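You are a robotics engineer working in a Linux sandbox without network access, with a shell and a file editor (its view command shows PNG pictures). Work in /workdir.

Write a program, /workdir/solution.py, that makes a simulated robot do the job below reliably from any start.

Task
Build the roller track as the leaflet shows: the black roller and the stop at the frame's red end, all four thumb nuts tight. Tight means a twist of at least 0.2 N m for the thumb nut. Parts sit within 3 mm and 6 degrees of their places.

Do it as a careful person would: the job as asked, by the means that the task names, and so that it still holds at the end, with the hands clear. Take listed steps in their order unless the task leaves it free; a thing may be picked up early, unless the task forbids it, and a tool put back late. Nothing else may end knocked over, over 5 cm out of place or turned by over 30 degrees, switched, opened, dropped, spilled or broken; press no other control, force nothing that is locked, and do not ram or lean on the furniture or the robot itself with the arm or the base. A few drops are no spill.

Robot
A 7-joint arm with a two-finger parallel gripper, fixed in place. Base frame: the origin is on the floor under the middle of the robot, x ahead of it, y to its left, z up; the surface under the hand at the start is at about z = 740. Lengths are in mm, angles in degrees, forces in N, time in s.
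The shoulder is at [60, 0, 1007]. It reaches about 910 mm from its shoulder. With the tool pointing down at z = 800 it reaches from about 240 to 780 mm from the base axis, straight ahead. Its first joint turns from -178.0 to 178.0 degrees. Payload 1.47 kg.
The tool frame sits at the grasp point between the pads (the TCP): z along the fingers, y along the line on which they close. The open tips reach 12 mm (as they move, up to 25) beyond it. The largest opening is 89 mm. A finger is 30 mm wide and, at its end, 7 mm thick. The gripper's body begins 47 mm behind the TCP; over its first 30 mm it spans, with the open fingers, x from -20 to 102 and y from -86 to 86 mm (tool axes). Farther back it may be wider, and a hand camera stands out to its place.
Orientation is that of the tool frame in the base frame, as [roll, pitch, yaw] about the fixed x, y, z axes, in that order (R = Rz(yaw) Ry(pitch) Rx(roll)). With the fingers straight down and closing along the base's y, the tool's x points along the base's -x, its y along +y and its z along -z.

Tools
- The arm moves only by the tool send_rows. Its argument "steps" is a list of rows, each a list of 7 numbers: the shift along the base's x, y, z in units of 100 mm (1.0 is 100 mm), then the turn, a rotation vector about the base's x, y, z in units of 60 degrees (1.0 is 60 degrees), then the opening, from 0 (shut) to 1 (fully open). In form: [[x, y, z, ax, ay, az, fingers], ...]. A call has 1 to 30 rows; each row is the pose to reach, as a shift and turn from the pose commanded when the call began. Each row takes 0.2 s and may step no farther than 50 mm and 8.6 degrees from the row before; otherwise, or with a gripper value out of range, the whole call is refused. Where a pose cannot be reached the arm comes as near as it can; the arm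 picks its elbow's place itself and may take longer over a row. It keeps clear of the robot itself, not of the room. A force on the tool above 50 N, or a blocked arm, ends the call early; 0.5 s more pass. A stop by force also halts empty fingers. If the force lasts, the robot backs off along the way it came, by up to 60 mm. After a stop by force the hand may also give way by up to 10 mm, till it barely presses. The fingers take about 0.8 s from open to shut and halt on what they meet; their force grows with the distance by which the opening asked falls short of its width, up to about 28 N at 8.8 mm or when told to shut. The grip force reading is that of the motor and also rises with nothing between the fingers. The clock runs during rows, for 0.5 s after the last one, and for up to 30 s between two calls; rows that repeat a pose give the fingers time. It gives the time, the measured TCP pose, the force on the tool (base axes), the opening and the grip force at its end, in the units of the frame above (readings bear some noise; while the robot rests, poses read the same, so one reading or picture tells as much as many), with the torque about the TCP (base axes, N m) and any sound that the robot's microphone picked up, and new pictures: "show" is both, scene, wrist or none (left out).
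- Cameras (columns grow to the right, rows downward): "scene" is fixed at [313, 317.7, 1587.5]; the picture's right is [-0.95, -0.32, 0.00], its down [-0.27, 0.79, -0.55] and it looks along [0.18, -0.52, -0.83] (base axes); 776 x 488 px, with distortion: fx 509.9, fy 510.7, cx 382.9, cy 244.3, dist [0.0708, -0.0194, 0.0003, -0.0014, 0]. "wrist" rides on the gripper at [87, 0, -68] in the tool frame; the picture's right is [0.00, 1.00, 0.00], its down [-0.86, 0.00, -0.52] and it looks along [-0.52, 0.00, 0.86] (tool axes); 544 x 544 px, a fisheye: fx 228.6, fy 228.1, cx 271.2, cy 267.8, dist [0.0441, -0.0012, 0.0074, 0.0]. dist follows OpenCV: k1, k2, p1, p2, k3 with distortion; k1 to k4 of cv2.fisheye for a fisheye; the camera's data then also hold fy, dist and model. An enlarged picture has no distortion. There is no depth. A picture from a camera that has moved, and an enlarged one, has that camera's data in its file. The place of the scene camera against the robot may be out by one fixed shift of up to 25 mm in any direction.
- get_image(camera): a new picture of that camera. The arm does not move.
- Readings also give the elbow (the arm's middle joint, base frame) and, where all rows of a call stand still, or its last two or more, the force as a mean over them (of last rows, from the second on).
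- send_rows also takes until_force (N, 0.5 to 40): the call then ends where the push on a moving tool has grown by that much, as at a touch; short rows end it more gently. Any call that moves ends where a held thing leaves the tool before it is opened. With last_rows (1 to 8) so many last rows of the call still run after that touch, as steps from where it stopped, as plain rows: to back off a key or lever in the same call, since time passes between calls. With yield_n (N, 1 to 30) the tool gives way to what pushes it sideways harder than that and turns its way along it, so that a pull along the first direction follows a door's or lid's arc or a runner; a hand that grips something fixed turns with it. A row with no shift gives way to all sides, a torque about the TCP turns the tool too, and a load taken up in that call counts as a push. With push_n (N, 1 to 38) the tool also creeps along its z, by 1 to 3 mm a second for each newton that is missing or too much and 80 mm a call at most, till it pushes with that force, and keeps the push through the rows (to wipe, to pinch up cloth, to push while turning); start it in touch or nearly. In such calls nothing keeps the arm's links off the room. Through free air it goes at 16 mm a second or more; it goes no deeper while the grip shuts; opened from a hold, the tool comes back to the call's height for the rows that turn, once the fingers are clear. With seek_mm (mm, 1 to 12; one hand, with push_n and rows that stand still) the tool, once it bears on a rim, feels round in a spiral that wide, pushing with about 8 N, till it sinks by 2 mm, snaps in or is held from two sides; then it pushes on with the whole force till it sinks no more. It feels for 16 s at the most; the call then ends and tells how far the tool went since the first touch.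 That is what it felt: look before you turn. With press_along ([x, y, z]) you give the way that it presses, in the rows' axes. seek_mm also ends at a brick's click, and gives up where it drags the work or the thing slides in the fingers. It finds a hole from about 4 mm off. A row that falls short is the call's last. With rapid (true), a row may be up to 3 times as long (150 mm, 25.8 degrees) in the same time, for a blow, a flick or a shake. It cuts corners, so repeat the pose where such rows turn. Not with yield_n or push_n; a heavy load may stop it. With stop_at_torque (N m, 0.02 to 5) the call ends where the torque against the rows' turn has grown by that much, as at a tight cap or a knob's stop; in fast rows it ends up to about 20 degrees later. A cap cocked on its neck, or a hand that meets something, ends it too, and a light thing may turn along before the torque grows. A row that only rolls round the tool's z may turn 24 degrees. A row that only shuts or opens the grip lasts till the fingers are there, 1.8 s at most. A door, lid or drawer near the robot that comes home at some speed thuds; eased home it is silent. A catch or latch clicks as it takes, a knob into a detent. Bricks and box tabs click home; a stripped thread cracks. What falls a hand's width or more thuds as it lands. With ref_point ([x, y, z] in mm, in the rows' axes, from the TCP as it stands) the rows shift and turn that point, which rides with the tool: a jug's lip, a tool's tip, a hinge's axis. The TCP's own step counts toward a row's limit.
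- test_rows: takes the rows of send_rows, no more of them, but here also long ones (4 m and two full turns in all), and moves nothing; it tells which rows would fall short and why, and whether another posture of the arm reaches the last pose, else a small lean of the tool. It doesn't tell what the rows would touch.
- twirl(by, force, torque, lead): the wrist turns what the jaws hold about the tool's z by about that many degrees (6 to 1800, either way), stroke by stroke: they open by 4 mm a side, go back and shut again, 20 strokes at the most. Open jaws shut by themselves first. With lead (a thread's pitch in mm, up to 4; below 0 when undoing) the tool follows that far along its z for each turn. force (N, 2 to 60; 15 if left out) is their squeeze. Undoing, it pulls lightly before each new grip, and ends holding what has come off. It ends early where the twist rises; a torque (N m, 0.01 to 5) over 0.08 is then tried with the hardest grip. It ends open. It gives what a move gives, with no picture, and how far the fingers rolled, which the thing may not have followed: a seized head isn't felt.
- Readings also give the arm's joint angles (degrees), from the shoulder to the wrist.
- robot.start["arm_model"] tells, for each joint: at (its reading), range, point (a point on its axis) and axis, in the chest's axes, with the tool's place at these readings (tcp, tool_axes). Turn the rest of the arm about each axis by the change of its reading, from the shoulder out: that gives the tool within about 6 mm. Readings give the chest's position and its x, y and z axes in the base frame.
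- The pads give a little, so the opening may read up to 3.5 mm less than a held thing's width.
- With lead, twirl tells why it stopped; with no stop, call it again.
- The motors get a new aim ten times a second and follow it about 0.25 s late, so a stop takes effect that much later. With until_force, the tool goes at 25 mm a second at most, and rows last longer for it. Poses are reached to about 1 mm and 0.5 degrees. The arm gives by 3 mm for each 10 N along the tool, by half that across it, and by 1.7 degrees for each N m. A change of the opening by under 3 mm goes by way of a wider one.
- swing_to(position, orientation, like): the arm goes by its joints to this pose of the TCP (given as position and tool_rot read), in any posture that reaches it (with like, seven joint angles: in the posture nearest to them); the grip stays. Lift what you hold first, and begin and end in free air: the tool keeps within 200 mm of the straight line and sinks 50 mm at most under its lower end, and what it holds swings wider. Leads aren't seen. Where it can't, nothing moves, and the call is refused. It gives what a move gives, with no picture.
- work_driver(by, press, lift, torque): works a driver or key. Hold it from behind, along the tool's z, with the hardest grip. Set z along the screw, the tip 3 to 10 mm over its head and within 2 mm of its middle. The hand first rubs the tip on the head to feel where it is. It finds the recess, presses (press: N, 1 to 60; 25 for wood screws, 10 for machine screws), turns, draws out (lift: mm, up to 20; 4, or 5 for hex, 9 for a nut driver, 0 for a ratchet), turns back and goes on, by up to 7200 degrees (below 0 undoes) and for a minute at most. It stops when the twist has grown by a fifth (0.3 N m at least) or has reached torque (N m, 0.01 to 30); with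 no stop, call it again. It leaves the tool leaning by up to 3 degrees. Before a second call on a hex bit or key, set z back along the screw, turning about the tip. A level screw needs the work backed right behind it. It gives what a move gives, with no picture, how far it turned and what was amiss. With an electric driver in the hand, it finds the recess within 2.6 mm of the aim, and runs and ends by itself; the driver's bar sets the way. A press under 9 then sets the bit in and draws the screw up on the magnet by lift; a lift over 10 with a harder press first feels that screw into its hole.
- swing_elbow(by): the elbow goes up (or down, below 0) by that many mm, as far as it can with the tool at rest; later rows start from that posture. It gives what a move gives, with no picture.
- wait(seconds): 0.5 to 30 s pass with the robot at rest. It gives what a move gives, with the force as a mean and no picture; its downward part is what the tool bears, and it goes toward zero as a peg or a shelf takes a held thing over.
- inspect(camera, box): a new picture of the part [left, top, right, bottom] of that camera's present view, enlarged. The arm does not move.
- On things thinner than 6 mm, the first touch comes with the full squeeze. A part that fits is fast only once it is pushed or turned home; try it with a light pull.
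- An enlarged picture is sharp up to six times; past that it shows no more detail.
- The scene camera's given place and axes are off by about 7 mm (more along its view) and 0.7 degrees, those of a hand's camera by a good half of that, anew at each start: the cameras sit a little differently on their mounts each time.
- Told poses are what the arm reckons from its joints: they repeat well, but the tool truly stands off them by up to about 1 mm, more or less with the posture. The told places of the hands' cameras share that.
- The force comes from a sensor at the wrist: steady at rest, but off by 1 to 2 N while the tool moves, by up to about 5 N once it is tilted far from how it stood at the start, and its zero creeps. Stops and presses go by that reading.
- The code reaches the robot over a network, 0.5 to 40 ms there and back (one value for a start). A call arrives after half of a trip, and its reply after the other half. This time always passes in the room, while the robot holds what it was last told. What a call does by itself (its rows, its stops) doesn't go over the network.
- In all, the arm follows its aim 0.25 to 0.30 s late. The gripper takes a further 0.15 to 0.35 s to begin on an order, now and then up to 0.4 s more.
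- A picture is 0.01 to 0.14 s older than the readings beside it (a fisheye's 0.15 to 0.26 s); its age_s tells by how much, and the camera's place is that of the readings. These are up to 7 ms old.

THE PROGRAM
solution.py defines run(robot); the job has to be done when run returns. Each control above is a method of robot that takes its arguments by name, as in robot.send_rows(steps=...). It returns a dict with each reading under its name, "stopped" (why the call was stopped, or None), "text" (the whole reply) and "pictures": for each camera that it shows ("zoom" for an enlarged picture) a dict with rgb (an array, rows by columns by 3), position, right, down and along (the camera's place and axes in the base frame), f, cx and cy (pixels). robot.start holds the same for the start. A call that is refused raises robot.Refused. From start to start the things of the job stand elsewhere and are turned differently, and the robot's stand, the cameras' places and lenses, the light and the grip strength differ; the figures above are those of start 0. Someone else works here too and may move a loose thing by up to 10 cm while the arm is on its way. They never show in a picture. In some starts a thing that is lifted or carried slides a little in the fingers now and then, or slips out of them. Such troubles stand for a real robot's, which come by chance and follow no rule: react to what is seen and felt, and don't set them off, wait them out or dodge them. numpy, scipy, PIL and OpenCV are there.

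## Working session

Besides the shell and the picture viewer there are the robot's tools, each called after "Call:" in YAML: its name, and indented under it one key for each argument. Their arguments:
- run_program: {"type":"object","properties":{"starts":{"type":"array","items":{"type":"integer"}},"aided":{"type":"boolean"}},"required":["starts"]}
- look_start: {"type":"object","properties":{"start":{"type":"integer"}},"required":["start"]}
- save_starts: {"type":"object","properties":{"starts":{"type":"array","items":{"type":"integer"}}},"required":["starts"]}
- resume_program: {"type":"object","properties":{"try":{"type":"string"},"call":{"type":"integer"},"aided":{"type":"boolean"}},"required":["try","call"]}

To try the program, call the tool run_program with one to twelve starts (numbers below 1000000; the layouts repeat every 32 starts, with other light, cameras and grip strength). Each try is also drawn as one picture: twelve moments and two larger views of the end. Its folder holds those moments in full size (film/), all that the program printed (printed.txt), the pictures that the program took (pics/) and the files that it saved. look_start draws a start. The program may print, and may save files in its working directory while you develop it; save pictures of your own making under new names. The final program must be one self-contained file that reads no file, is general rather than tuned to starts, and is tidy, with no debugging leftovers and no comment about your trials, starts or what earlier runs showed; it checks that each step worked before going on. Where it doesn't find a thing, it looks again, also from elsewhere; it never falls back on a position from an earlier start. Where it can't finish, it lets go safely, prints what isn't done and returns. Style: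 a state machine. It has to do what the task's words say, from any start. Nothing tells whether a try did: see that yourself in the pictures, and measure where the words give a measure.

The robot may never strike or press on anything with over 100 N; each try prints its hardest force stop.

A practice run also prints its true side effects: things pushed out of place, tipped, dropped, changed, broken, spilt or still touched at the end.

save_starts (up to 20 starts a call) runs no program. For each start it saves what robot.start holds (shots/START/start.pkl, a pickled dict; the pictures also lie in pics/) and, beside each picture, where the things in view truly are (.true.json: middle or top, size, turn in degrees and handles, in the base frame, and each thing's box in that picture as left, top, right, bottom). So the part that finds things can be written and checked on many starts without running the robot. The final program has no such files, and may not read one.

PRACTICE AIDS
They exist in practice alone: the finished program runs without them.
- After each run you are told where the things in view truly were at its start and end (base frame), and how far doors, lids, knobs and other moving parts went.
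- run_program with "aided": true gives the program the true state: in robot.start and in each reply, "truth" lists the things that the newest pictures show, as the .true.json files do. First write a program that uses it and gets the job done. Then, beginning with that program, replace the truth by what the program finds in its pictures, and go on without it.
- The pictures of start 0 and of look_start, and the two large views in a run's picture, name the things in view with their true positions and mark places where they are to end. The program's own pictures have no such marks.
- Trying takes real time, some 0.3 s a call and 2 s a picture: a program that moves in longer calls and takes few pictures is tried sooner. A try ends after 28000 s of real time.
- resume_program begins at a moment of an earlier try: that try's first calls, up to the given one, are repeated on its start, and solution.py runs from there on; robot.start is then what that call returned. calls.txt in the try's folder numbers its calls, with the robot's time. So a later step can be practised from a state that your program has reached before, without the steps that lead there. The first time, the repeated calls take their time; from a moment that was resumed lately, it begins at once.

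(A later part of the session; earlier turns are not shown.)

```bash
cd /workdir && cat src/f_scene.py
```

```text
# --------------------------------------------------------------------------------------
# What stands where, as far as the pictures have shown it.
# --------------------------------------------------------------------------------------
EITHER_WAY = np.eye(4), HALF_TURN
ALL_YAWS = np.arange(0, 180, 3)
CLOSE = 300.0


def apart(where, point):
    return norm((place_of(where) - point)[:2])


def sight(view, shape, guesses, others=()):
    """The best fit near guesses of a shape that stands on the table, or None."""
    fits = [fit(view, shape, guess, ON_TABLE, others, (20, 12, 6, 3, 2)) for guess in guesses]
    return max((found for found in fits if found.share > 0.55), key=lambda found: found.support, default=None)


def candidates(view, marks, centre, span, count=3, variants=(np.eye(4),), known=(), lift=0.0):
    yaws = [0] if marks[1] is NUT_MARKS[1] else ALL_YAWS
    found = search(view, marks, centre, span, yaws, known, lift)
    return [guess @ variant for guess, _ in found[:count] for variant in variants]


def distinct(kind, fits, share):
    """Of fits that the picture bears out to a share, the best one for each part."""
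    kept = []
    for found in sorted(fits, key=lambda found: -found.support * found.share ** 2):
        if found.share > share and not any(kind.coincide(other.where, found.where) for other in kept):
            kept.append(found)
    return kept


def face_up(roller):
    """A roller's pose, spun about its axle so that its z points as far up as it can."""
    across = unit(np.cross(UP, roller[:3, 0]))
    return pose(place_of(roller), np.column_stack([roller[:3, 0], across, np.cross(roller[:3, 0], across)]))


def fit_stray(view, kind, guess, attitude, known, raised):
    """Fits a part that lies flat on the table, or at any slant on something else. It can't lie inside of things."""
    def attempt(start, reaches):
        found = fit(view, kind.shape, start, spread, known, reaches, attitude)
        if kind is RAIL_KIND and found.share > 0.4:
            found = fit_lengthwise(view, RAIL, found.where, spread, known)
        inside = clearance(apply(found.where, kind.shape.edges(300 * UP)[0]), known) < -5
        return Fit(found.where) if inside else found

    spread = ANYHOW if raised else ON_TABLE * (1, 1, 1, 1, 1, 3)
    best = attempt(guess, (16, 10, 6, 3, 2))
    if not raised:
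        return replace(best, support=1.15 * best.support)
    if kind is not RAIL_KIND:
        ray = unit(place_of(guess) - place_of(view.camera))
        for depth, slant in product((0, -10, 10), (12, -12, 24, -24) if kind in ROLLER_KINDS else (0,)):
            start = shifted(guess, depth * ray) @ attitude @ screw((0, 0, 0, 0, slant, 0)) @ inverse(attitude)
            best = max(best, attempt(start, (14, 10, 6, 4, 3, 2)), key=lambda found: found.support)
    return best


def redness(view, frame):
    pixels = view.project(apply(frame, grid(np.arange(166, 186, 3), (-100, -90, -80, 80, 90, 100), FRAME_TOP)))
    return float((view.sample(view.score(RED), pixels) * view.shows(pixels)).sum())


class Scene:
    def __init__(self):
        self.frame, self.track = None, FRAME
        self.fixtures, self.loose = {}, []
        self.vacated = []       # where nuts have stood
        self.racked = [None] * len(RACK_PLACES)

    def built(self):
        return [] if self.frame is None else [(self.track, self.frame)]

    def standing(self):
        return self.built() + list(self.fixtures.values())

    def parts(self, kind):
        return [part for part in self.loose if part.kind is kind]

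    def things(self, but=None, kind=None):
        """All that is known to stand on the table, but for one part or all parts of one kind."""
        parts = [(part.kind.shape, part.where) for part in self.loose if part is not but and part.kind is not kind]
        return self.standing() + parts

    def see_frame(self, view, others=(), needed=True):
        """The frame's pose in this picture, which shares the errors of the arm's present posture."""
        found = fit(view, self.track, self.frame, (20, 20, 0.15, 0.03, 0.03, 6), others)
        if not needed and (found.share < 0.55 or found.support < 80):
            return self.frame
        distance, angle = gap(found.where, self.frame)
        if found.share < (0.4 if distance < 5 and angle < 1.5 else 0.55):
            guesses = candidates(view, FRAME_MARKS, place_of(self.frame), 130, variants=EITHER_WAY)
            guesses = [guess for guess in guesses if gap(guess, self.frame)[1] < 90]
            found = sight(view, self.track, guesses, others)
            if not found:
                raise Setback("the frame is not to be seen")
        self.frame = levelled(found.where)
        return found.where

    def see_leaflet(self, view):
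        centre = place_of(self.frame)
        outward = azimuth(centre)
        found = search(view, LEAFLET_MARKS, centre + 200 * toward(outward), 250, outward - 90 + np.arange(-60, 61, 3))
        if found:
            self.fixtures["leaflet"] = LEAFLET, found[0][0] @ LEAFLET_LEAN

    def see_rack(self, view, centre, span):
        """Finds the rack; its slots look alike, so each pose is weighed against those a slot farther on."""
        known = [self.fixtures["rack"][1]] if "rack" in self.fixtures else []
        found = sight(view, FULL_RACK, known) or sight(view, FULL_RACK, candidates(view, RACK_MARKS, centre, span))
        if not found:
            return False
        best = found
        for shift in (53, -53, 106, -106):
            other = fit(view, FULL_RACK, found.where @ pose((0, shift, 0)), ON_TABLE, (), (4, 2))
            best = other if other.support > best.support + 6 * len(known) else best
        rack = min((best.where @ way for way in EITHER_WAY), key=lambda where: sum(gap(where, k)[1] for k in known))
        self.fixtures["rack"] = RACK, levelled(rack)
        return True

    def see_racked(self, view):
        """Notes for each slot in plain view whether a steel roller, the black one or none lies in it."""
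        rack, eye = self.fixtures["rack"][1], place_of(view.camera)
        for k, place in enumerate(RACK_PLACES):
            where = rack @ place
            facing = unit(np.cross(where[:3, 0], np.cross(eye - place_of(where), where[:3, 0])))
            points = apply(where, grid(np.linspace(-55, 55, 12), (-4, 0, 4), 0)) + 13 * unit(facing + UP)
            behind = cast([(STEEL_ROLLER, rack @ other) for other in RACK_PLACES if other is not place], eye, points)[1]
            pixels = view.project(points[view.shows(view.project(points)) & (behind == NOTHING)])
            if len(pixels) >= 9:
                wood, table, black = (view.sample(view.score(colour), pixels).mean() for colour in (WOOD, NOTHING, BLACK))
                self.racked[k] = None if wood + table > 0.6 else BLACK_KIND if black > 0.65 else STEEL_KIND

    def see_rollers(self, view, centre, span):
        """Lists the rollers in the rack. Those right under the camera have to lie straight in their slots."""
        if not self.see_rack(view, centre, span + 160):
            return
        self.see_racked(view)
        rack = self.fixtures["rack"][1]
        self.loose = [part for part in self.loose if part.slot is None]
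        strays = [part for part in self.loose if part.kind in ROLLER_KINDS]
        racked = [Part(kind, rack @ RACK_PLACES[k], k) for k, kind in enumerate(self.racked) if kind]
        self.loose += [part for part in racked if not any(part.kind.coincide(part.where, s.where) for s in strays)]
        for part in racked:
            if part in self.loose and gap(part.where, view.tool)[0] < 190:
                found = fit(view, part.kind.shape, part.where, (2, 1, 0.5, 0.01, 0.3, 0.5), self.things(part), (4, 2))
                if found.share < 0.5 and found.support < 0:
                    self.taken(part)

    def see_stop(self, view, centre, span):
        guesses = candidates(view, STOP_MARKS, centre, span, known=self.built())
        found = sight(view, STOP_IN_HOLDER, guesses, self.built())
        if found and found.support > 25:
            self.fixtures["holder"] = HOLDER, found.where
            self.note(STOP_KIND, [Fit(found.where @ pose(7 * UP))])

    def see_rails(self, view, centre, span):
        others = self.things(kind=RAIL_KIND)
        guesses = candidates(view, RAIL_MARKS, centre, span, 4, RAIL_KIND.attitudes, self.built())
        fits = [fit(view, RAIL, guess, ON_TABLE, others, (20, 12, 6, 3, 2)) for guess in guesses]
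        fits = [fit_lengthwise(view, RAIL, found.where, ON_TABLE, others) for found in distinct(RAIL_KIND, fits, 0.4)]
        self.note(RAIL_KIND, distinct(RAIL_KIND, fits, 0.7))

    def see_nuts(self, view, centre, span):
        guesses = candidates(view, NUT_MARKS, centre, span, 8, known=self.built())
        fits = [fit(view, NUT, guess, ON_TABLE, self.built(), (8, 4, 2)) for guess in guesses]
        self.note(NUT_KIND, distinct(NUT_KIND, fits, 0.7))

    def see_parts(self, view, kind, centre, span):
        """Brings up to date which parts of a kind lie ready near a point."""
        self.loose = [part for part in self.loose if part.kind is not kind or apart(part.where, centre) > span / 2
                      or part.stray and gap(part.where, view.camera)[0] > CLOSE]
        see = {STOP_KIND: self.see_stop, RAIL_KIND: self.see_rails, NUT_KIND: self.see_nuts}.get(kind, self.see_rollers)
        see(view, centre, span)

    def see_strays(self, view, kind, centre, span, visited=()):
        """Looks for a part that lies anyhow near a point, on the table or on top of other things.

        One that is seen from near is listed. Of one that is glimpsed from afar, the place is given for a closer look."""
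        known, fits = self.things(), []
        for marks, lift in ((ANYTHING, *kind.marks[1:]), 0), (kind.marks, 0), (kind.marks, 22), (kind.marks, 48):
            for guess in candidates(view, marks, centre, span, 2, known=known, lift=lift):
                far = gap(guess, view.camera)[0] > CLOSE
                if not far or all(apart(guess, spot) > 60 for spot in visited):
                    least = (0.75 if kind is NUT_KIND else 0.6) if lift else (0.5 if far else 0.6)
                    tries = [fit_stray(view, kind, guess, attitude, known, lift > 0) for attitude in kind.attitudes]
                    fits += [(found, far) for found in tries if found.share > least and found.support > 15]
        found, far = max(fits, key=lambda pair: pair[0].support, default=(None, False))
        if found and not far:
            self.loose.append(Part(kind, face_up(found.where) if kind in ROLLER_KINDS else found.where, stray=True))
        return place_of(found.where) if far else None

    def note(self, kind, fits):
        """Lists parts that were seen, in place of earlier sightings of the same."""
        for found in fits:
            self.loose = [part for part in self.loose if part.kind is not kind or not kind.coincide(found.where, part.where)]
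            if clearance(apply(found.where, [kind.grip_z * UP]), self.built()) > 10:
                self.loose.append(Part(kind, found.where))

    def see_seated(self, views, kind, seat):
        """Whether pictures from two sides show a part down on its seat at both ends."""
        for view in views:
            view.refer_to(self.see_frame(view, [(kind.shape, self.frame @ seat)]))
        spread, slant = (2, 2, 10, 0.05, 5 if kind.span > 100 else 0.5, 1), np.degrees(kind.entry / kind.span)
        starts = [seat @ screw((0, 0, abs(way) * kind.entry / 2, 0, way * slant, 0)) for way in (0, 1, -1)]
        fits = [fit(views, kind.shape, start, spread, [(self.track, np.eye(4))], (5, 3, 2)) for start in starts]
        best, ends = max(fits, key=lambda found: found.share), grid((-kind.span / 2, kind.span / 2), 0, 0)
        off = apply(inverse(seat) @ best.where, ends) - ends
        return best.share > 0.45 and np.abs(off[:, :2]).max() < 7 and off[:, 2].max() < (8 if kind is STEEL_KIND else 4.5)

    def taken(self, part):
        self.loose.remove(part)
        if part.slot is not None:
            self.racked[part.slot] = None
        if part.kind is NUT_KIND and not part.stray:
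            self.vacated.append(place_of(part.where))

    def free_spots(self, nut):
        """Places on the table where a nut has stood or this one lies, with nothing else near."""
        head = apply(nut.where, NUT_KIND.grip_z * UP)
        spots = self.vacated + [head] * bool(head[2] < TABLE_Z + 18)
        return [spot for spot in spots if clearance(vec(*spot[:2], TABLE_Z + 28), self.things(nut)) > 25]
```

```bash
cd /workdir && cat src/g_machine.py
```

```text
# --------------------------------------------------------------------------------------
# The job, as a state machine. Each state is a method that returns the next state.
# --------------------------------------------------------------------------------------
FREE_Z = TABLE_Z + 140
TIGHT = 0.2
NUT_TRAVEL = 6.0
MOST_SETBACKS = 12


def overview(around, out):
    return tool_pose(SHOULDER * (1, 1, 0) + out * toward(around) + 1130 * UP, around, 25)


def crest(tool):
    """A high pose with the upper arm upright, where the arm can change its posture with the hand all but still."""
    around = azimuth(place_of(tool))
    yaw = around - np.clip(wrist_turn(tool), -120, 120)
    return tool_pose(SHOULDER * (1, 1, 0) + 470 * toward(around) + 1050 * UP, yaw)


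def close_view(point, swivel):
    """A pose from which the camera sees the table round a point, clear of the fingers."""
    yaw = azimuth(point) + swivel
    position = vec(*point[:2], FREE_Z + 10) - min(50, radius(point) - 250) * toward(yaw)
    return drawn_in(tool_pose(position, yaw, np.interp(radius(point), (350, 650), (0, 25))))


class Builder:
    def __init__(self, robot):
        self.arm, self.scene = Arm(robot), Scene()
        self.steps, self.step = [], None
        self.setbacks = 0       # in this step
        self.misses = 0         # with this grip
        self.placed = False     # this step's part was let go on its seat
        self.last_seen = None   # where a missing part may be
        self.shunned = []       # grips that have failed in this step
        self.grip, self.held, self.goal, self.strokes = None, None, None, None

    def run(self):
        state = self.find_frame
        while state:
            try:
                state = state() if self.setbacks <= MOST_SETBACKS else self.finish()
            except (Setback, self.arm.robot.Refused) as setback:
                print(f"Setback at {self.step.name if self.step else 'the start'}: {setback}.")
                self.setbacks += 1
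                state = self.recover if self.setbacks <= MOST_SETBACKS + 2 else None

    # ---- Moves ----

    def move(self, poses, **options):
        if not self.arm.send(poses, **options):
            raise Setback(self.arm.reply["stopped"] or "the arm fell short")

    def glide(self, poses):
        """A move in free air that ends at rest."""
        try:
            self.move(poses, rest=2)
        finally:
            self.arm.settle()

    def rise(self, height):
        self.glide(straight(self.arm.aim, drawn_in(shifted(self.arm.aim, height * UP)), 25))

    def travel(self, goal):
        """Rises clear of things, goes across and comes down to a pose. Joints near their ends are unwound on the way."""
        arm, points = self.arm, hand_points(self.arm.width)
        if self.held is not None:
            points = np.concatenate([points, apply(self.held, outline(self.step.kind.shape))])

        def raised(tool):
            if self.held is None:
                return drawn_in(shifted(tool, max(0, FREE_Z - tool[2, 3]) * UP))
            return drawn_in(shifted(tool, max(0, TABLE_Z + self.step.kind.carry_z - (tool @ self.held)[2, 3]) * UP))

        def way_to(target):
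            start, end = raised(arm.aim), raised(target)
            return straight(arm.aim, start) + route(start, end, points, self.tall()) + straight(end, target)

        distance, angle = gap(arm.aim, goal)
        if distance < 15 and angle < 10 and arm.winding < 170:
            return self.glide(straight(arm.aim, goal))
        if arm.winding > 135:
            arm.send(way_to(crest(arm.aim)), rest=1)
            arm.swing(crest(goal))
        return self.glide(way_to(goal))

    def tall(self):
        return [thing for name, thing in self.scene.fixtures.items() if name == "leaflet"]

    def holding(self):
        return self.held is not None and -2.5 < self.arm.width - self.step.kind.width < 5

    # ---- States: finding things ----

    def find_frame(self):
        arm = self.arm
        arm.line(drawn_in(shifted(arm.aim, max(0, 1110 - arm.aim[2, 3]) * UP)))
        start = azimuth(place_of(arm.tool))
        for around in sorted((-60, -25, 10, 45, 80), key=lambda angle: abs(angle - start / 2)):
            arm.swing(overview(around, 400))
            arm.send([arm.aim], rest=1)
            found = search(arm.look(), FRAME_MARKS, SHOULDER + 550 * toward(around), 450, ALL_YAWS)
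            if found and found[0][1] > 0.7:
                self.scene.frame = found[0][0]
                return self.calibrate
        raise Setback("the frame was not found")

    def calibrate(self):
        """Looks at the frame from several sides, to learn where the camera truly sits on the hand."""
        arm, frame, views = self.arm, self.scene.frame, []
        if frame[:3, 1] @ (place_of(frame) - SHOULDER) < 0:
            frame = frame @ HALF_TURN
        for x, y, z, yaw, pitch in ((0, -40, 200, 90, 25), (-60, -40, 160, 170, 0), (-130, 0, 150, 90, 0),
                                    (130, 0, 150, 90, 0), (60, -40, 160, 10, 0)):
            self.travel(drawn_in(frame @ tool_pose((x, y, z), yaw, pitch)))
            views.append(arm.look())
        guesses = candidates(views[0], FRAME_MARKS, place_of(frame), 130, 1, EITHER_WAY)
        if not guesses:
            raise Setback("the frame is not to be seen")
        mount, found = calibrate(views, max(guesses, key=lambda where: sum(redness(view, where) for view in views)))
        if found.share < 0.6:
            raise Setback("the views of the frame don't agree")
        arm.mount, self.scene.frame, self.setbacks = mount, found.where, 0
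        self.steps = leaflet_steps(np.sign(found.where[:3, 1] @ (place_of(found.where) - SHOULDER)))
        return self.survey

    def survey(self):
        """Takes in the whole table from above."""
        scene, centre = self.scene, place_of(self.scene.frame)
        self.travel(overview(azimuth(centre), radius(centre) - 90))
        view = self.arm.look()
        scene.see_frame(view)
        scene.see_leaflet(view)
        for kind, span in ((STEEL_KIND, 360), (STOP_KIND, 640), (RAIL_KIND, 600), (NUT_KIND, 340)):
            scene.see_parts(view, kind, centre, span)
        return self.choose

    def choose(self):
        self.step = next((step for step in self.steps if not step.done), None)
        self.setbacks, self.placed, self.last_seen, self.shunned = 0, False, None, []
        return self.approach if self.step else self.finish

    def hunt(self):
        """Looks for missing parts where they were last seen, on the frame, and then all over the table."""
        scene, kind, centre = self.scene, self.step.kind, place_of(self.scene.frame)
        wanted = sum(step.kind is kind and not step.done for step in self.steps)
        spots, visited = [spot for spot in (self.last_seen, centre) if spot is not None], []
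        areas = [(float(np.clip(azimuth(centre) + aside, -110, 110)), out)
                 for aside, out in product((0, 35, -35, 70, -70), (330, 560))]
        while spots or areas:
            if spots:
                visited.append(spots.pop(0))
                lookout, spot, span = close_view(visited[-1], 40 * (self.setbacks % 3 - 1)), visited[-1], 200
            else:
                around, out = areas.pop(0)
                lookout, spot, span = overview(around, out), SHOULDER + (out + 30) * toward(around), 300
            self.travel(lookout)
            view = self.arm.look()
            scene.see_frame(view, needed=False)
            scene.see_parts(view, kind, spot, span)
            if len(scene.parts(kind)) < wanted:
                glimpse = scene.see_strays(view, kind, spot, span, visited + spots)
                spots += [] if glimpse is None else [glimpse]
            if (not spots or len(scene.parts(kind)) >= wanted) and self.plan_grip():
                return self.approach
        self.setbacks += 4
        raise Setback("no such part was found within reach")

    # ---- States: bringing a part to its seat ----

    def plan_grip(self, aimed_at=None):
        """The best grip on a part for this step, or None. The one already gone for comes first, then fallen ones."""
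        scene, step = self.scene, self.step

        def rank(part):
            return aimed_at is None or apart(part.where, aimed_at) > 25, not part.stray, radius(place_of(part.where))

        for part in sorted(scene.parts(step.kind), key=rank):
            if part.kind is NUT_KIND and tilt_of(part.where) > 25:
                grip = righting_grip(part, scene.free_spots(part), scene.things(part), self.shunned)
            else:
                grip = best_grip(part, scene.frame @ step.seat, scene.things(part), scene.standing(), self.shunned)
            if grip:
                return grip
        return None

    def approach(self):
        """Goes over the part and looks, until the hand stands where the picture says it should."""
        arm, scene, kind = self.arm, self.scene, self.step.kind
        arm.opening = kind.opening
        self.grip = self.plan_grip()
        for _ in range(5):
            if not self.grip:
                raise Setback("no part is in sight that the hand can take")
            over, spot = self.grip.over(), place_of(self.grip.part.where)
            self.travel(over)
            view, count = arm.look(), len(scene.parts(kind))
            scene.see_parts(view, kind, spot, 130)
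            if len(scene.parts(kind)) < count:
                scene.see_strays(view, kind, spot, 110)
            self.grip, self.last_seen = self.plan_grip(spot), spot
            if self.grip and max(gap(over, self.grip.over())) < 20:
                return self.take
        raise Setback("the part doesn't stay in one place")

    def take(self):
        arm, grip = self.arm, self.grip
        self.glide(straight(arm.aim, shifted(grip.pick, 36 * grip.up)))
        self.shunned.append(grip.pick)
        arm.line(grip.pick, 5, until_force=8)
        if gap(arm.tool, grip.pick)[0] > 4:
            raise Setback("the fingers met something on the way to the part")
        arm.grip(0)
        self.held, self.misses = grip.held, 0
        self.scene.taken(grip.part)
        if not self.holding():
            raise Setback("the fingers didn't close on the part")
        self.move(straight(arm.aim, shifted(grip.pick, 30 * grip.up), 10))
        return self.align if grip.rest is None else self.put_down

    def see_held(self, view):
        """Measures how the part sits in the fingers."""
        kind = self.step.kind
        found = fit_held(view, kind.shape, self.arm.tool @ self.grip.held, kind.play)
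        if not self.holding() or found.share < {NUT_KIND: 0.45, STEEL_KIND: 0.55}.get(kind, 0.72):
            raise Setback("the part is not to be seen in the fingers")
        self.held = inverse(self.arm.tool) @ found.where
        return kind.shape, found.where

    def align(self):
        """Carries the part to its seat, and measures it and the frame in one picture."""
        def aim_at(frame):
            seat = frame @ self.step.seat
            self.goal = seat @ flat_pose(0, 0, 0, self.grip.turn) @ inverse(self.held)
            if not reachable(self.goal, -3) or seatable(kind, self.goal, self.scene.standing()) < -2:
                raise Setback("the hand can't bring the part to its seat as it holds it")
            return drawn_in(shifted(self.goal, seat[:3, :3] @ self.step.lookout + 12 * self.misses * UP))

        kind = self.step.kind
        hover = aim_at(self.scene.frame)
        for _ in range(4):
            self.travel(hover)
            view = self.arm.look()
            hover = aim_at(self.scene.see_frame(view, [self.see_held(view)]))
            distance, angle = gap(self.arm.aim, hover)
            if distance < 4 and angle < 2.5:
                return self.insert
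        raise Setback("the part doesn't come to rest over its seat")

    def lower(self, force):
        """Presses the part down, giving way sideways to slopes; tells how far over its seat it bears."""
        arm, beyond = self.arm, 5 if self.step.kind is NUT_KIND else 9
        touched = arm.press(pose((*arm.aim[:2, 3], self.goal[2, 3] - beyond), self.goal[:3, :3]), force)
        if not self.holding():
            raise Setback("the part left the fingers")
        if not touched:
            raise Setback("the part doesn't meet its seat")
        return arm.tool[2, 3] - self.goal[2, 3]

    def insert(self):
        arm, kind, goal = self.arm, self.step.kind, self.goal
        above = drawn_in(shifted(goal, self.step.lookout[2] * UP))
        self.glide(straight(arm.aim, above) + straight(above, shifted(goal, (kind.entry + 4) * UP)))
        leeway = 2.8 if kind in (NUT_KIND, RAIL_KIND) else 4.5
        if self.lower(6.5) < leeway or self.lower(11) < leeway:
            return self.release
        if kind in (NUT_KIND, RAIL_KIND):
            return self.feel
        raise Setback("the part doesn't go onto its seat")

    def feel(self):
        """Feels for the studs. A rail that one stud has taken is swayed about it until the other does too."""
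        arm = self.arm
        if self.step.kind is NUT_KIND:
            arm.seek()
            if not -4 < self.lower(6.5) < 2.8 or apart(arm.tool, place_of(self.goal)) > 5:
                raise Setback("the nut doesn't go onto its stud")
            return self.release
        if arm.tool[2, 3] - self.goal[2, 3] > 11.5:
            arm.seek()
        height, middle = self.lower(8), place_of(arm.aim)
        for aside in (1.5, -1.5, 3, -3):
            if height > 2.8:
                arm.line(pose(middle + aside * arm.aim[:3, 1] - UP, self.goal[:3, :3]), 1.0, until_force=8)
                height = self.lower(8)
        if height > 4.5:
            raise Setback("the rail doesn't go over its studs")
        return self.release

    def release(self):
        self.arm.grip(self.step.kind.loosened)
        self.held, self.placed = None, True
        return self.check

    def check(self):
        """Steps back and aside, and sees whether the part sits where the leaflet has it."""
        arm, scene, step = self.arm, self.scene, self.step
        above = drawn_in(shifted(self.goal, 60 * UP))
        inward = above[:3, 1] * np.copysign(1, above[:3, 1] @ (place_of(scene.frame) - place_of(above)))
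        back = -50 * toward(tool_angles(above)[0]) * (step.kind in ROLLER_KINDS)
        self.move(straight(arm.aim, above, 25))
        views = []
        for aside in (0, 60) if step.kind in (NUT_KIND, RAIL_KIND) else (65, -65):
            self.glide(straight(arm.aim, drawn_in(shifted(above, aside * inward + back))))
            views.append(arm.look())
        if scene.see_seated(views, step.kind, step.seat):
            return self.screw_on if step.kind is NUT_KIND else self.tick_off
        self.placed, self.last_seen = False, place_of(scene.frame @ step.seat)
        raise Setback("the part doesn't sit in its place")

    def tick_off(self):
        step = self.step
        seat = shifted(step.seat, -NUT_TRAVEL * UP) if step.kind is NUT_KIND else step.seat
        self.scene.track = self.scene.track.joined(step.kind.shape, seat, step.kind is RAIL_KIND)
        step.done = True
        return self.choose

    # ---- States: the thumb nuts ----

    def stroke(self, first, last, lift=0.0, side=0.0, step=20.0):
        """Poses that turn the hand about the stud from one yaw to another."""
        yaws = np.linspace(first, last, int(abs(first - last) / step) + 2)[1:]
        return [shifted(self.strokes.pose(yaw), lift * UP + side * toward(yaw + 90)) for yaw in yaws]

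    def wind_back(self, to):
        """Lets go of the nut and turns the open hand back."""
        now = self.strokes.yaw(self.arm.aim)
        self.arm.grip(NUT_KIND.loosened)
        self.move(self.stroke(now, to, 2) + self.stroke(to, to, 0.8), rest=1, rapid=True)

    def twist(self):
        """The torque about the stud's axis that the hand feels."""
        arm = self.arm
        return arm.torque[2] + np.cross(place_of(arm.tool) - self.strokes.centre, arm.force)[2] / 1000

    def screw_on(self):
        """Runs the nut down stroke by stroke until it bears on the rail."""
        arm = self.arm
        strokes = self.strokes = plan_strokes(place_of(self.scene.frame @ self.step.seat), self.tall())
        if not strokes:
            raise Setback("the nut is out of reach")
        self.travel(drawn_in(shifted(strokes.pose(strokes.first), 30 * UP)))
        self.move(straight(arm.aim, shifted(strokes.pose(strokes.first), 0.8 * UP), 5), until_force=8)
        turned = 0
        while turned < 3600:
            idle = arm.force
            arm.grip(0)
            if abs(arm.width - NUT_KIND.width) > 2.5:
                raise Setback("the nut is not on its stud")
            strokes.centre = strokes.centre + 0.07 * (arm.force - idle) * (1, 1, 0)
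            free = arm.send(self.stroke(strokes.first, strokes.last), rapid=True, stop_at_torque=0.12)
            turned += max(strokes.first - strokes.yaw(arm.tool), 60)
            self.wind_back(strokes.first)
            if not free and turned > 1800:
                return self.tighten
        raise Setback("the nut doesn't come to bear")

    def tighten(self):
        """Turns on in short steps, leaning on one pad for more friction, until the pads slip on the nut."""
        arm, strokes, best = self.arm, self.strokes, 0.0
        for _ in range(4):
            idle = self.twist()
            arm.grip(0)
            for goal in self.stroke(strokes.first, strokes.first - 60, 0, 1.5, 8):
                arm.send([goal])
                best = max(best, self.twist() - idle)
            self.wind_back(strokes.first)
            if best > 1.4 * TIGHT:
                break
        if best < 1.1 * TIGHT:
            raise Setback(f"the nut took only {best:.2f} N m")
        self.rise(30)
        return self.tick_off

    # ---- States: when something went wrong, and the end ----

    def recover(self):
        """Draws back, and goes on from what the hand holds and what stands on the seat."""
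        arm = self.arm
        if self.holding():
            self.misses += 1
            if arm.ease_up(22):
                return self.align if self.misses < 3 and self.grip.rest is None else self.put_down
            self.placed = self.holding() and gap(arm.tool @ self.held, self.scene.frame @ self.step.seat)[0] < 15
        if self.held is not None or self.last_seen is None:
            self.held, self.last_seen = None, place_of(arm.tool)
        arm.grip(self.step.kind.loosened if self.step else FULL_OPENING)
        arm.line(drawn_in(shifted(arm.aim, min(50, max(0, 1000 - arm.aim[2, 3])) * UP)), 20, rest=2)
        arm.settle()
        if not self.step:
            return self.find_frame
        return self.check if self.placed else self.hunt

    def put_down(self):
        """Stands a fallen nut up, or takes a part that is badly held back to where it lay."""
        arm, grip = self.arm, self.grip
        slide = place_of(grip.pick @ grip.held) - place_of(grip.pick @ self.held)
        goal = shifted(grip.pick, slide) if grip.rest is None else grip.rest
        self.travel(drawn_in(shifted(goal, 34 * grip.up)))
        self.glide(straight(arm.aim, shifted(goal, 14 * grip.up)))
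        arm.press(shifted(goal, -4 * grip.up), 4)
        self.last_seen = place_of(arm.tool @ self.held)
        arm.grip(self.step.kind.opening)
        self.held, self.setbacks = None, self.setbacks + 1
        self.glide(straight(arm.aim, drawn_in(shifted(arm.aim, 45 * grip.up)), 15))
        return self.hunt

    def finish(self):
        """Sets down what the hand may still hold, draws it clear and tells what is left undone."""
        arm = self.arm
        if self.holding():
            arm.press(shifted(arm.aim, (TABLE_Z - arm.aim[2, 3]) * UP), 5)
        if self.step:
            arm.grip(self.step.kind.opening)
        self.held = None
        arm.line(drawn_in(shifted(arm.aim, max(0, 950 - arm.aim[2, 3]) * UP)), 25)
        for name in [step.name for step in self.steps if not step.done] if self.steps else ["the whole track"]:
            print(f"Not done: {name}.")
        return None


def run(robot):
    Builder(robot).run()
```

```bash
cd /workdir && cat dev/use.py dev/trace.py dev/ed.py dev/sum.py; cat dev/evroll.py; ls runs | wc -l; df -h /workdir | tail -1
```

```text
import glob,pickle,sys,time,os
from PIL import Image
for _f in sorted(glob.glob('/workdir/src/*.py')): exec(compile(open(_f).read(),_f,'exec'))
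np.set_printoptions(precision=2,suppress=True,linewidth=200)
def load(d):
    L=pickle.load(open(f'/workdir/runs/{d}/log.pkl','rb'))
    T=None
    if isinstance(L,tuple): L,T=L
    V=[]; tc=None
    for l in L:
        c=table_colour(l[1]['rgb']); tc=c if c is not None else tc
        v=View(l[1],tc,np.zeros(6),pose(l[2],l[3]),l[5] if len(l)>5 else 89); v.tag=l[0]; v.truth=l[4]; V.append(v)
    return V,T
def draw(view,things,others=(),scale=2,im=None,crop=None):
    if im is None: im=cv2.resize(view.picture['rgb'],None,fx=scale,fy=scale,interpolation=cv2.INTER_CUBIC)
    for shape,where in things:
        P,N,C=visible_edges(view,shape,where,others)
        if not len(P): continue
        px=view.project(apply(where,P)); o=find_edges(view,px,N,C,3)
        for p,x in zip(px,o):
            c=(0,255,0) if abs(x)<0.6 else (255,255,0) if abs(x)<1.2 else (255,0,0) if np.isfinite(x) else (255,0,255)
            cv2.circle(im,tuple(np.round(((p+.5)*scale-.5)*16).astype(int).tolist()),16,c,-1,cv2.LINE_AA,4)
    return im
def tile(ims,cols,out='/workdir/v/a.png'):
    h=max(i.shape[0] for i in ims);w=max(i.shape[1] for i in ims)
    M=np.zeros((-(-len(ims)//cols)*h,cols*w,3),np.uint8)
    for k,i in enumerate(ims):
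        if i.dtype!=np.uint8: i=np.clip(i*255,0,255).astype(np.uint8)
        if i.ndim==2: i=np.dstack([i]*3)
        M[k//cols*h:k//cols*h+i.shape[0],k%cols*w:k%cols*w+i.shape[1]]=i
    Image.fromarray(M).save(out)
def rect(view,W,xr,yr,res=0.25,grid=10):
    xs=np.arange(xr[0],xr[1],res); ys=np.arange(yr[1],yr[0],-res)
    X,Y=np.meshgrid(xs,ys)
    uv=view.project(apply(W,np.dstack([X,Y,0*X]))).astype(np.float32)
    im=cv2.remap(view.picture['rgb'],uv[...,0],uv[...,1],cv2.INTER_CUBIC).copy()
    if grid:
        for x in np.arange(np.ceil(xr[0]/grid)*grid,xr[1],grid):
            u=int(round((x-xr[0])/res)); im[::4,min(u,im.shape[1]-1)]=(255,0,255); cv2.putText(im,'%g'%x,(u+1,10),0,.35,(255,255,0))
        for y in np.arange(np.ceil(yr[0]/grid)*grid,yr[1],grid):
            v=int(round((yr[1]-y)/res)); im[min(v,im.shape[0]-1),::4]=(255,0,255); cv2.putText(im,'%g'%y,(1,v-1),0,.35,(255,255,0))
    return im
def tpose(t,z=740,dyaw=0): return flat_pose(*t['centre'][:2],z,t['yaw']+dyaw)
import json
def looks(d):
    """Views of a traced run, each with .info (the tracer's record)."""
    L=pickle.load(open(f'/workdir/runs/{d}/looks.pkl','rb')); V=[]
    files=[f for f in sorted(glob.glob(f'/workdir/runs/{d}/pics/*_wrist.png'),key=lambda f:int(os.path.basename(f).split('_')[0])) if not f.endswith('/000_wrist.png')]
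    byn={int(os.path.basename(f).split('_')[0]):f for f in files}
    for k,l in enumerate(L):
        f=files[k] if len(files)>=len(L) else None
        if f is None: break
        p=json.load(open(f[:-3]+'json')); p['rgb']=np.array(Image.open(f).convert('RGB'))
        v=View(p,l['table'],l['mount'],l['tool'],l['width']); v.info=l; v.file=f; V.append(v)
    return V
def near(truth,name,p):
    c=[t for t in truth or [] if name in t['name']]
    return min(c,key=lambda t:norm(np.subtract(t['centre'],p))) if c else None
def far_of(F): return np.sign(F[:3,1]@(place_of(F)-SHOULDER))
def step_of(i): return next(s for s in leaflet_steps(far_of(i['frame'])) if s.name==i['step'])
def track_of(i):
    t=FRAME
    for s,d in zip(leaflet_steps(far_of(i['frame'])),i['done']):
        if d: t=t.joined(s.kind.shape,shifted(s.seat,-6*UP) if s.kind is NUT_KIND else s.seat,s.kind is RAIL_KIND)
    return t
def six(w): return np.r_[place_of(w),rotvec_of(w[:3,:3])]
KINDS={k.name:k for k in (STEEL_KIND,BLACK_KIND,STOP_KIND,RAIL_KIND,NUT_KIND)}
TNAME={'steel roller':'steel roller','black roller':'brake','stop':'end stop','rail':'guide rail','thumb nut':'thumb nut'}
CENTRE={'rail':(0,17,10),'stop':(0,0,27),'thumb nut':(0,0,15)}
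def scene_of(i):
    S=Scene(); S.frame=i['frame']; S.track=track_of(i)
    S.fixtures={k:({'leaflet':LEAFLET,'rack':RACK,'holder':HOLDER}[k],w) for k,w in i['fixtures'].items()}
    S.loose=[Part(KINDS[n],w,s) for n,w,s,*_ in i['loose']]
    for p in S.loose:
        if p.slot is not None: S.racked[p.slot]=p.kind
    return S
def versus(i,kind,w):
    c=apply(w,CENTRE.get(kind.name,(0,0,0))); t=near(i['truth'],TNAME[kind.name],c)
    return 'none' if t is None else '%s yaw%.0f/%d tilt%.0f/%d'%(((c-t['centre'])@turn((0,0,yaw_of(w)))).round(1),yaw_of(w),t['yaw'],np.degrees(np.arccos(min(1,w[2,2]))),t['tilt'])


# ======== practice-only tracing ========
import os, pickle, time, traceback
np.set_printoptions(precision=2, suppress=True, linewidth=250)
LOG = open('log.txt', 'w')
LOOKS = []
WATCHDOG = 1600
def P(*a): print(*a, file=LOG, flush=True)
def fmt(w): return '(%.1f %.1f %.1f | %.2f %.2f %.2f)' % (*place_of(w), *Rotation.from_matrix(w[:3, :3]).as_euler('xyz', degrees=True))
class Spy:
    def __init__(s, robot): s.r = robot; s.start = robot.start; s.Refused = robot.Refused; s.n = 0; s.last = None
    def __getattr__(s, name):
        def call(**k):
            if s.last and s.last.get('time', 0) - s.start.get('time', 0) > WATCHDOG: raise RuntimeError('watchdog')
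            out = getattr(s.r, name)(**k); s.n += 1; s.last = out; return out
        return call
_send, _look, _fit, _cal = Arm.send, Arm.look, fit, calibrate
def send(a, poses, rest=0, **o):
    ok = _send(a, poses, rest, **o); l = a.reply; g = poses[-1]
    P('  #%d t%.1f n%d' % (a.robot.n, l['time'], len(poses)), ' '.join('%s=%s' % (k[:9], v) for k, v in o.items()), place_of(a.tool).round(1), np.round(tool_angles(a.tool), 1), 'e', (place_of(a.tool) - place_of(g)).round(1), 'F', a.force.round(1), 'T', a.torque, 'w', a.width, l['grip_force'], 'q', np.round(l['joint angles']).astype(int), 'S%.0f' % stretch(a.tool), '' if ok else 'STOP ' + (l['stopped'] or 'short')[:90], l.get('sound', ''))
    if 'seek_mm' in o: P('      seek', l.get('the tool went since the first touch'), l['stopped'])
    return ok
TOLD = []
def look(a):
    v = _look(a); tr = a.robot.last.get('truth'); S = B.scene
    LOOKS.append(dict(n=a.robot.n, tool=a.tool, width=a.width, mount=a.mount, table=a.table, truth=tr, state=B.state, step=B.step.name if B.step else '', held=B.held, frame=S.frame,
                      fixtures={k: w for k, (_, w) in S.fixtures.items()}, loose=[(p.kind.name, p.where, p.slot, p.stray) for p in S.loose], vacated=list(S.vacated), done=[s.done for s in B.steps]))
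    pickle.dump(LOOKS, open('looks.pkl', 'wb')); P('  #%d LOOK %d' % (a.robot.n, len(LOOKS) - 1)); return v
DEPTH = [0]
def logged(f, tag):
    def g(view, shape, guess, *a, **k):
        DEPTH[0] += 1; t0 = time.process_time()
        try: r = f(view, shape, guess, *a, **k)
        finally: DEPTH[0] -= 1
        name = next((n for n, s in globals().items() if s is shape), 'track' if shape is B.scene.track else 'joined')
        if not DEPTH[0]: P('     ', tag, name, 'q%.2f s%.0f' % (r.share, r.support), fmt(r.where), 'moved', fmt(inverse(guess) @ r.where), '%.1fs' % (time.process_time() - t0))
        return r
    return g
fit, fit_held = logged(fit, 'fit'), logged(fit_held, 'held')
def quiet(f, tag):
    def g(S, view, kind, *a):
        DEPTH[0] += 1; t0 = time.process_time()
        try: return f(S, view, kind, *a)
        finally:
            DEPTH[0] -= 1
            P('     ', tag, '%.1fs' % (time.process_time() - t0), *[('S' if p.stray else '') + ('slot%d' % p.slot if p.slot is not None else fmt(p.where)) for p in S.parts(kind)])
    return g
Scene.see_parts, Scene.see_strays = quiet(Scene.see_parts, 'parts'), quiet(Scene.see_strays, 'strays')
_pr = print
def print(*a, **k): _pr(*a, **(k or dict(file=LOG, flush=True)))
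def calibrate(views, frame):
    m, f = _cal(views, frame); P('      cal', m, fmt(f.where), f.share); return m, f
_ps = plan_strokes
def plan_strokes(*a):
    r = _ps(*a); P('      strokes', r); return r
Arm.send, Arm.look = send, look
def traced(name):
    f = getattr(Builder, name)
    def g(b):
        b.state = name; P('==', name, '|', b.step.name if b.step else '', '' if b.held is None else 'held ' + fmt(inverse(b.held)))
        try: return f(b)
        except Setback as e: P('!! SETBACK', e); raise
    setattr(Builder, name, g)
import inspect as _i
_src = ['find_frame', 'calibrate', 'survey', 'approach', 'take', 'align', 'insert', 'release', 'screw_on', 'tighten', 'recover', 'finish', 'put_down', 'check', 'hunt', 'feel']
for _n in _src:
    if hasattr(Builder, _n): traced(_n)
def run(robot):
    global B
    B = Builder(Spy(robot)); B.state = ''
    try: B.run()
    except Exception: P(traceback.format_exc()); _pr(traceback.format_exc()[-400:])
    P('END', B.arm.reply['time']); _pr('done', sum(s.done for s in B.steps))
_swing = Arm.swing
def swing(a, goal):
    r = _swing(a, goal); l = a.reply
    P('  #%d t%.1f SWING' % (a.robot.n, l['time']), place_of(a.tool).round(1), np.round(tool_angles(a.tool), 1), 'e', (place_of(a.tool) - place_of(goal)).round(1), 'F', a.force, 'q', np.round(l['joint angles']).astype(int), l['stopped']); return r
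Arm.swing = swing
def load(f):
    global s,cur
    cur='/workdir/src/'+f; s=open(cur).read()
def save(): open(cur,'w').write(s)
def rep(a,b):
    global s
    assert s.count(a)==1,(s.count(a),a)
    s=s.replace(a,b); save()
def between(a,b,new):
    global s
    i=s.index(a); j=s.index(b,i) if b else len(s)
    s=s[:i]+new+s[j:]; save()
import sys,glob,re
for d in sorted(glob.glob(f'/workdir/runs/{sys.argv[1]}_start*'),key=lambda s:int(s.split('start')[-1])):
    try: L=open(d+'/log.txt').read().split('\n')
    except Exception: print(d,'no log'); continue
    out=[];last=None
    for n,l in enumerate(L):
        if l.startswith(('Setback','NOT SEATED','Traceback')) or l.startswith('Not done') and not L[n-1].startswith('Not done'):
            t=l.replace('Setback at ','').replace('steel roller in ','').replace('thumb nut on the','nut').replace('rail at the ','').replace('stopped in ','')[:95]
            if t==last: out[-1]+='+' if len(out[-1])<120 else ''
            else: out.append(f'L{n} {t}')
            last=t
    print(d.split('/')[-1],next((l for l in L[::-1] if l.startswith('END')),'?'),*out,sep='\n   ' if out else ' ')
# evroll.py [held|seat|rack|stray]: roller vision on stored looks
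exec(open('/workdir/dev/use.py').read())
runs=sorted(os.path.basename(d) for p in ('020','021') for d in glob.glob(f'/workdir/runs/{p}_start*'))
what=sys.argv[1]; part=int(sys.argv[2]) if len(sys.argv)>2 else None
if part is not None: runs=runs[part::2]
rng=np.random.default_rng(1)
for r in runs:
    V=looks(r); out=[]; t0=time.time()
    for k,v in enumerate(V):
        i=v.info
        if 'steel' not in i['step'] or (r=='021_start27' and k>24): continue
        st=step_of(i); S=scene_of(i)
        if what=='held' and i['state']=='align':
            f=fit_held(v,STEEL_KIND,v.tool@i['held'],S.standing()) if 'others' in fit_held.__code__.co_varnames else fit_held(v,STEEL_ROLLER,v.tool@i['held'],STEEL_KIND.play)
            d=six(inverse(v.tool@i['held'])@f.where); out.append('%.2f(%.1f %.1f %.1f)'%(f.share,d[0],d[2],d[4]))
        if what=='pert' and i['state']=='align' and k%2:
            true=fit(v,STEEL_ROLLER,v.tool@i['held'],(7,.3,2,.05,1,.1),(),(5,3,2)).where
            p=vec(rng.uniform(-8,8),0,rng.uniform(-1,8),0,rng.uniform(-25,25),0); g=true@screw(p)
            f=fit_held(v,STEEL_KIND,g,S.standing()) if 'others' in fit_held.__code__.co_varnames else fit_held(v,STEEL_ROLLER,g,STEEL_KIND.play)
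            d=six(inverse(true)@f.where); out.append('%.2f'%f.share+('' if norm(d)<3 else '!(%.0f %.0f %.0f)'%(d[0],d[2],d[4])))
        if what=='seat' and i['state']=='check':
            fr=S.see_frame(v,[(STEEL_ROLLER,S.frame@st.seat)]); sl=np.degrees(12/152)
            fs=[fit(v,STEEL_ROLLER,fr@st.seat@screw((0,0,z,0,a,0)),(2,0.3,0.05,0.1,0.05,0.2),[(S.track,fr)],(5,3,2)) for z,a in [(0,0),(6,sl),(6,-sl),(12,0)]]
            out.append('%.2f/%.2f'%(fs[0].share,max(f.share for f in fs[1:])))
        if what=='rack' and i['state']=='approach':
            S.see_rack(v,place_of(v.tool),290); rack=S.fixtures['rack'][1]
            ps=[p for p in S.loose if p.slot is not None and gap(p.where,v.tool)[0]<190]
            for p in ps: p.where=rack@RACK_PLACES[p.slot]
            out+=['%.2f'%min(fit(v,p.kind.shape,p.where,(2,1,0.5,0.01,0.3,0.5),S.things(p),(4,2)).share for p in ps)] if ps else []
    print(r[2:],'%.0fs'%(time.time()-t0),*out,flush=True)
82
/dev/vda        252G  3.7G   78G   5% /
```

```bash
cd /workdir && for d in runs/02[0-4]_*; do n=$(grep -c Setback $d/printed.txt 2>/dev/null); [ "$n" != "0" ] && { echo "== $d"; grep -E "Setback|Not done" $d/printed.txt | uniq -c | head -8; }; done
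```

```text
(no output)
```

```bash
cd /workdir && for r in 020 021 024; do python3 dev/sum.py $r; done
```

```text
020_start0 END 812.8
020_start1
   END 855.3
   L555 nut near plain end: the frame is not to be seen.+++++
   L659 nut near plain end: the arm fell short.+
020_start3
   END 865.0
   L46 slot 1: the arm fell short.
   L80 slot 2: the arm fell short.
   L158 slot 5: row 2: the held thing left the tool; the commanded pose is now the measured one.
   L564 nut near red end: the arm fell short.+
020_start4
   END 821.7
   L589 nut near plain end: the hand can't bring the part to its seat as it holds it.
020_start8 END 779.0
020_start9 END 790.9
020_start10
   END 1546.3
   L73 slot 2: the arm fell short.
   L236 stop in slot 8: no part is in sight that the hand can take.
   L290 stop in slot 8: no such part was found within reach.+++++++++++
   L888 Not done: stop in slot 8.
020_start11
   END 864.5
   L181 slot 6: the arm fell short.
   L518 nut near red end: the fingers didn't close on the part.
020_start12
   END 793.9
   L565 nut near plain end: the part is not to be seen in the fingers.
   L580 nut near plain end: the arm fell short.+
   L631 nut near plain end: the part is not to be seen in the fingers.
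   L646 nut near plain end: the arm fell short.
   L659 nut near plain end: the hand can't bring the part to its seat as it holds it.
   L698 nut near plain end: the arm fell short.+++
   L776 Not done: nut near plain end.
020_start13
   END 814.9
   L243 stop in slot 8: the arm fell short.
020_start14
   END 946.5
   L252 far rail: row 7: the held thing left the tool; the commanded pose is now the measured one.
   L568 nut near plain end: no part is in sight that the hand can take.
   L598 nut near plain end: the arm fell short.
   L611 nut near plain end: the hand can't bring the part to its seat as it holds it.+
   L659 nut near plain end: the arm fell short.
   L672 nut near plain end: the hand can't bring the part to its seat as it holds it.++
   L719 nut near plain end: the part is not to be seen in the fingers.
   L739 nut near plain end: the nut doesn't go onto its stud.
020_start23
   END 998.4
   L46 slot 1: the arm fell short.
   L141 slot 4: the arm fell short.
   L175 slot 5: the arm fell short.
   L217 slot 6: the arm fell short.
   L255 black roller in slot 7: the arm fell short.
   L289 stop in slot 8: the arm fell short.
   L712 nut near plain end: the arm fell short.+++
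   L790 nut near plain end: the hand can't bring the part to its seat as it holds it.
021_start10
   END 1600.4
   L577 nut near plain end: no part is in sight that the hand can take.+
   L674 nut near plain end: no such part was found within reach.
   L727 nut near plain end: no part is in sight that the hand can take.+
   L804 nut near plain end: no such part was found within reach.
   L848 nut near plain end: no part is in sight that the hand can take.++++
   L1057 nut near plain end: no such part was found within reach.
   L1076 Traceback (most recent call last):
021_start12
   END 827.6
   L26 slot 1: no part is in sight that the hand can take.
   L279 far rail: row 3: the held thing left the tool; the commanded pose is now the measured one.
021_start17
   END 864.0
   L307 nut far red end: the fingers didn't close on the part.
021_start18 END 763.8
021_start19
   END 829.7
   L243 stop in slot 8: the part doesn't go onto its seat.
021_start21 END 826.7
021_start22 END 770.6
021_start24
   END 798.6
   L566 nut near plain end: the nut doesn't go onto its stud.
021_start25
   END 809.5
   L566 nut near plain end: the nut doesn't go onto its stud.
021_start26
   END 794.7
   L553 nut near plain end: the fingers didn't close on the part.
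021_start27
   END 535.0
   L192 slot 6: the part doesn't meet its seat.++++
   L305 slot 6: the part doesn't sit in its place.
   L321 slot 6: no part is in sight that the hand can take.+++++
   L432 Not done: slot 6.
021_start29 END 905.0
024_start27 END 785.9
024_start28 END 809.0
024_start30 END 782.5
024_start31
   END 882.8
   L132 slot 4: row 7: the held thing left the tool; the commanded pose is now the measured one.
   L261 black roller in slot 7: row 2: the held thing left the tool; the commanded pose is now the meas
   L627 nut near plain end: no part is in sight that the hand can take.
024_start33 END 806.5
024_start34 END 773.8
024_start37 END 768.5
024_start38
   END 937.8
   L306 near rail: the part is not to be seen in the fingers.++
024_start39 END 778.2
024_start47 END 785.3
024_start48 END 777.8
024_start52
   END 200.6
   L88 slot 3: the arm fell short.++++++++++++
   L240 Not done: slot 3.
```

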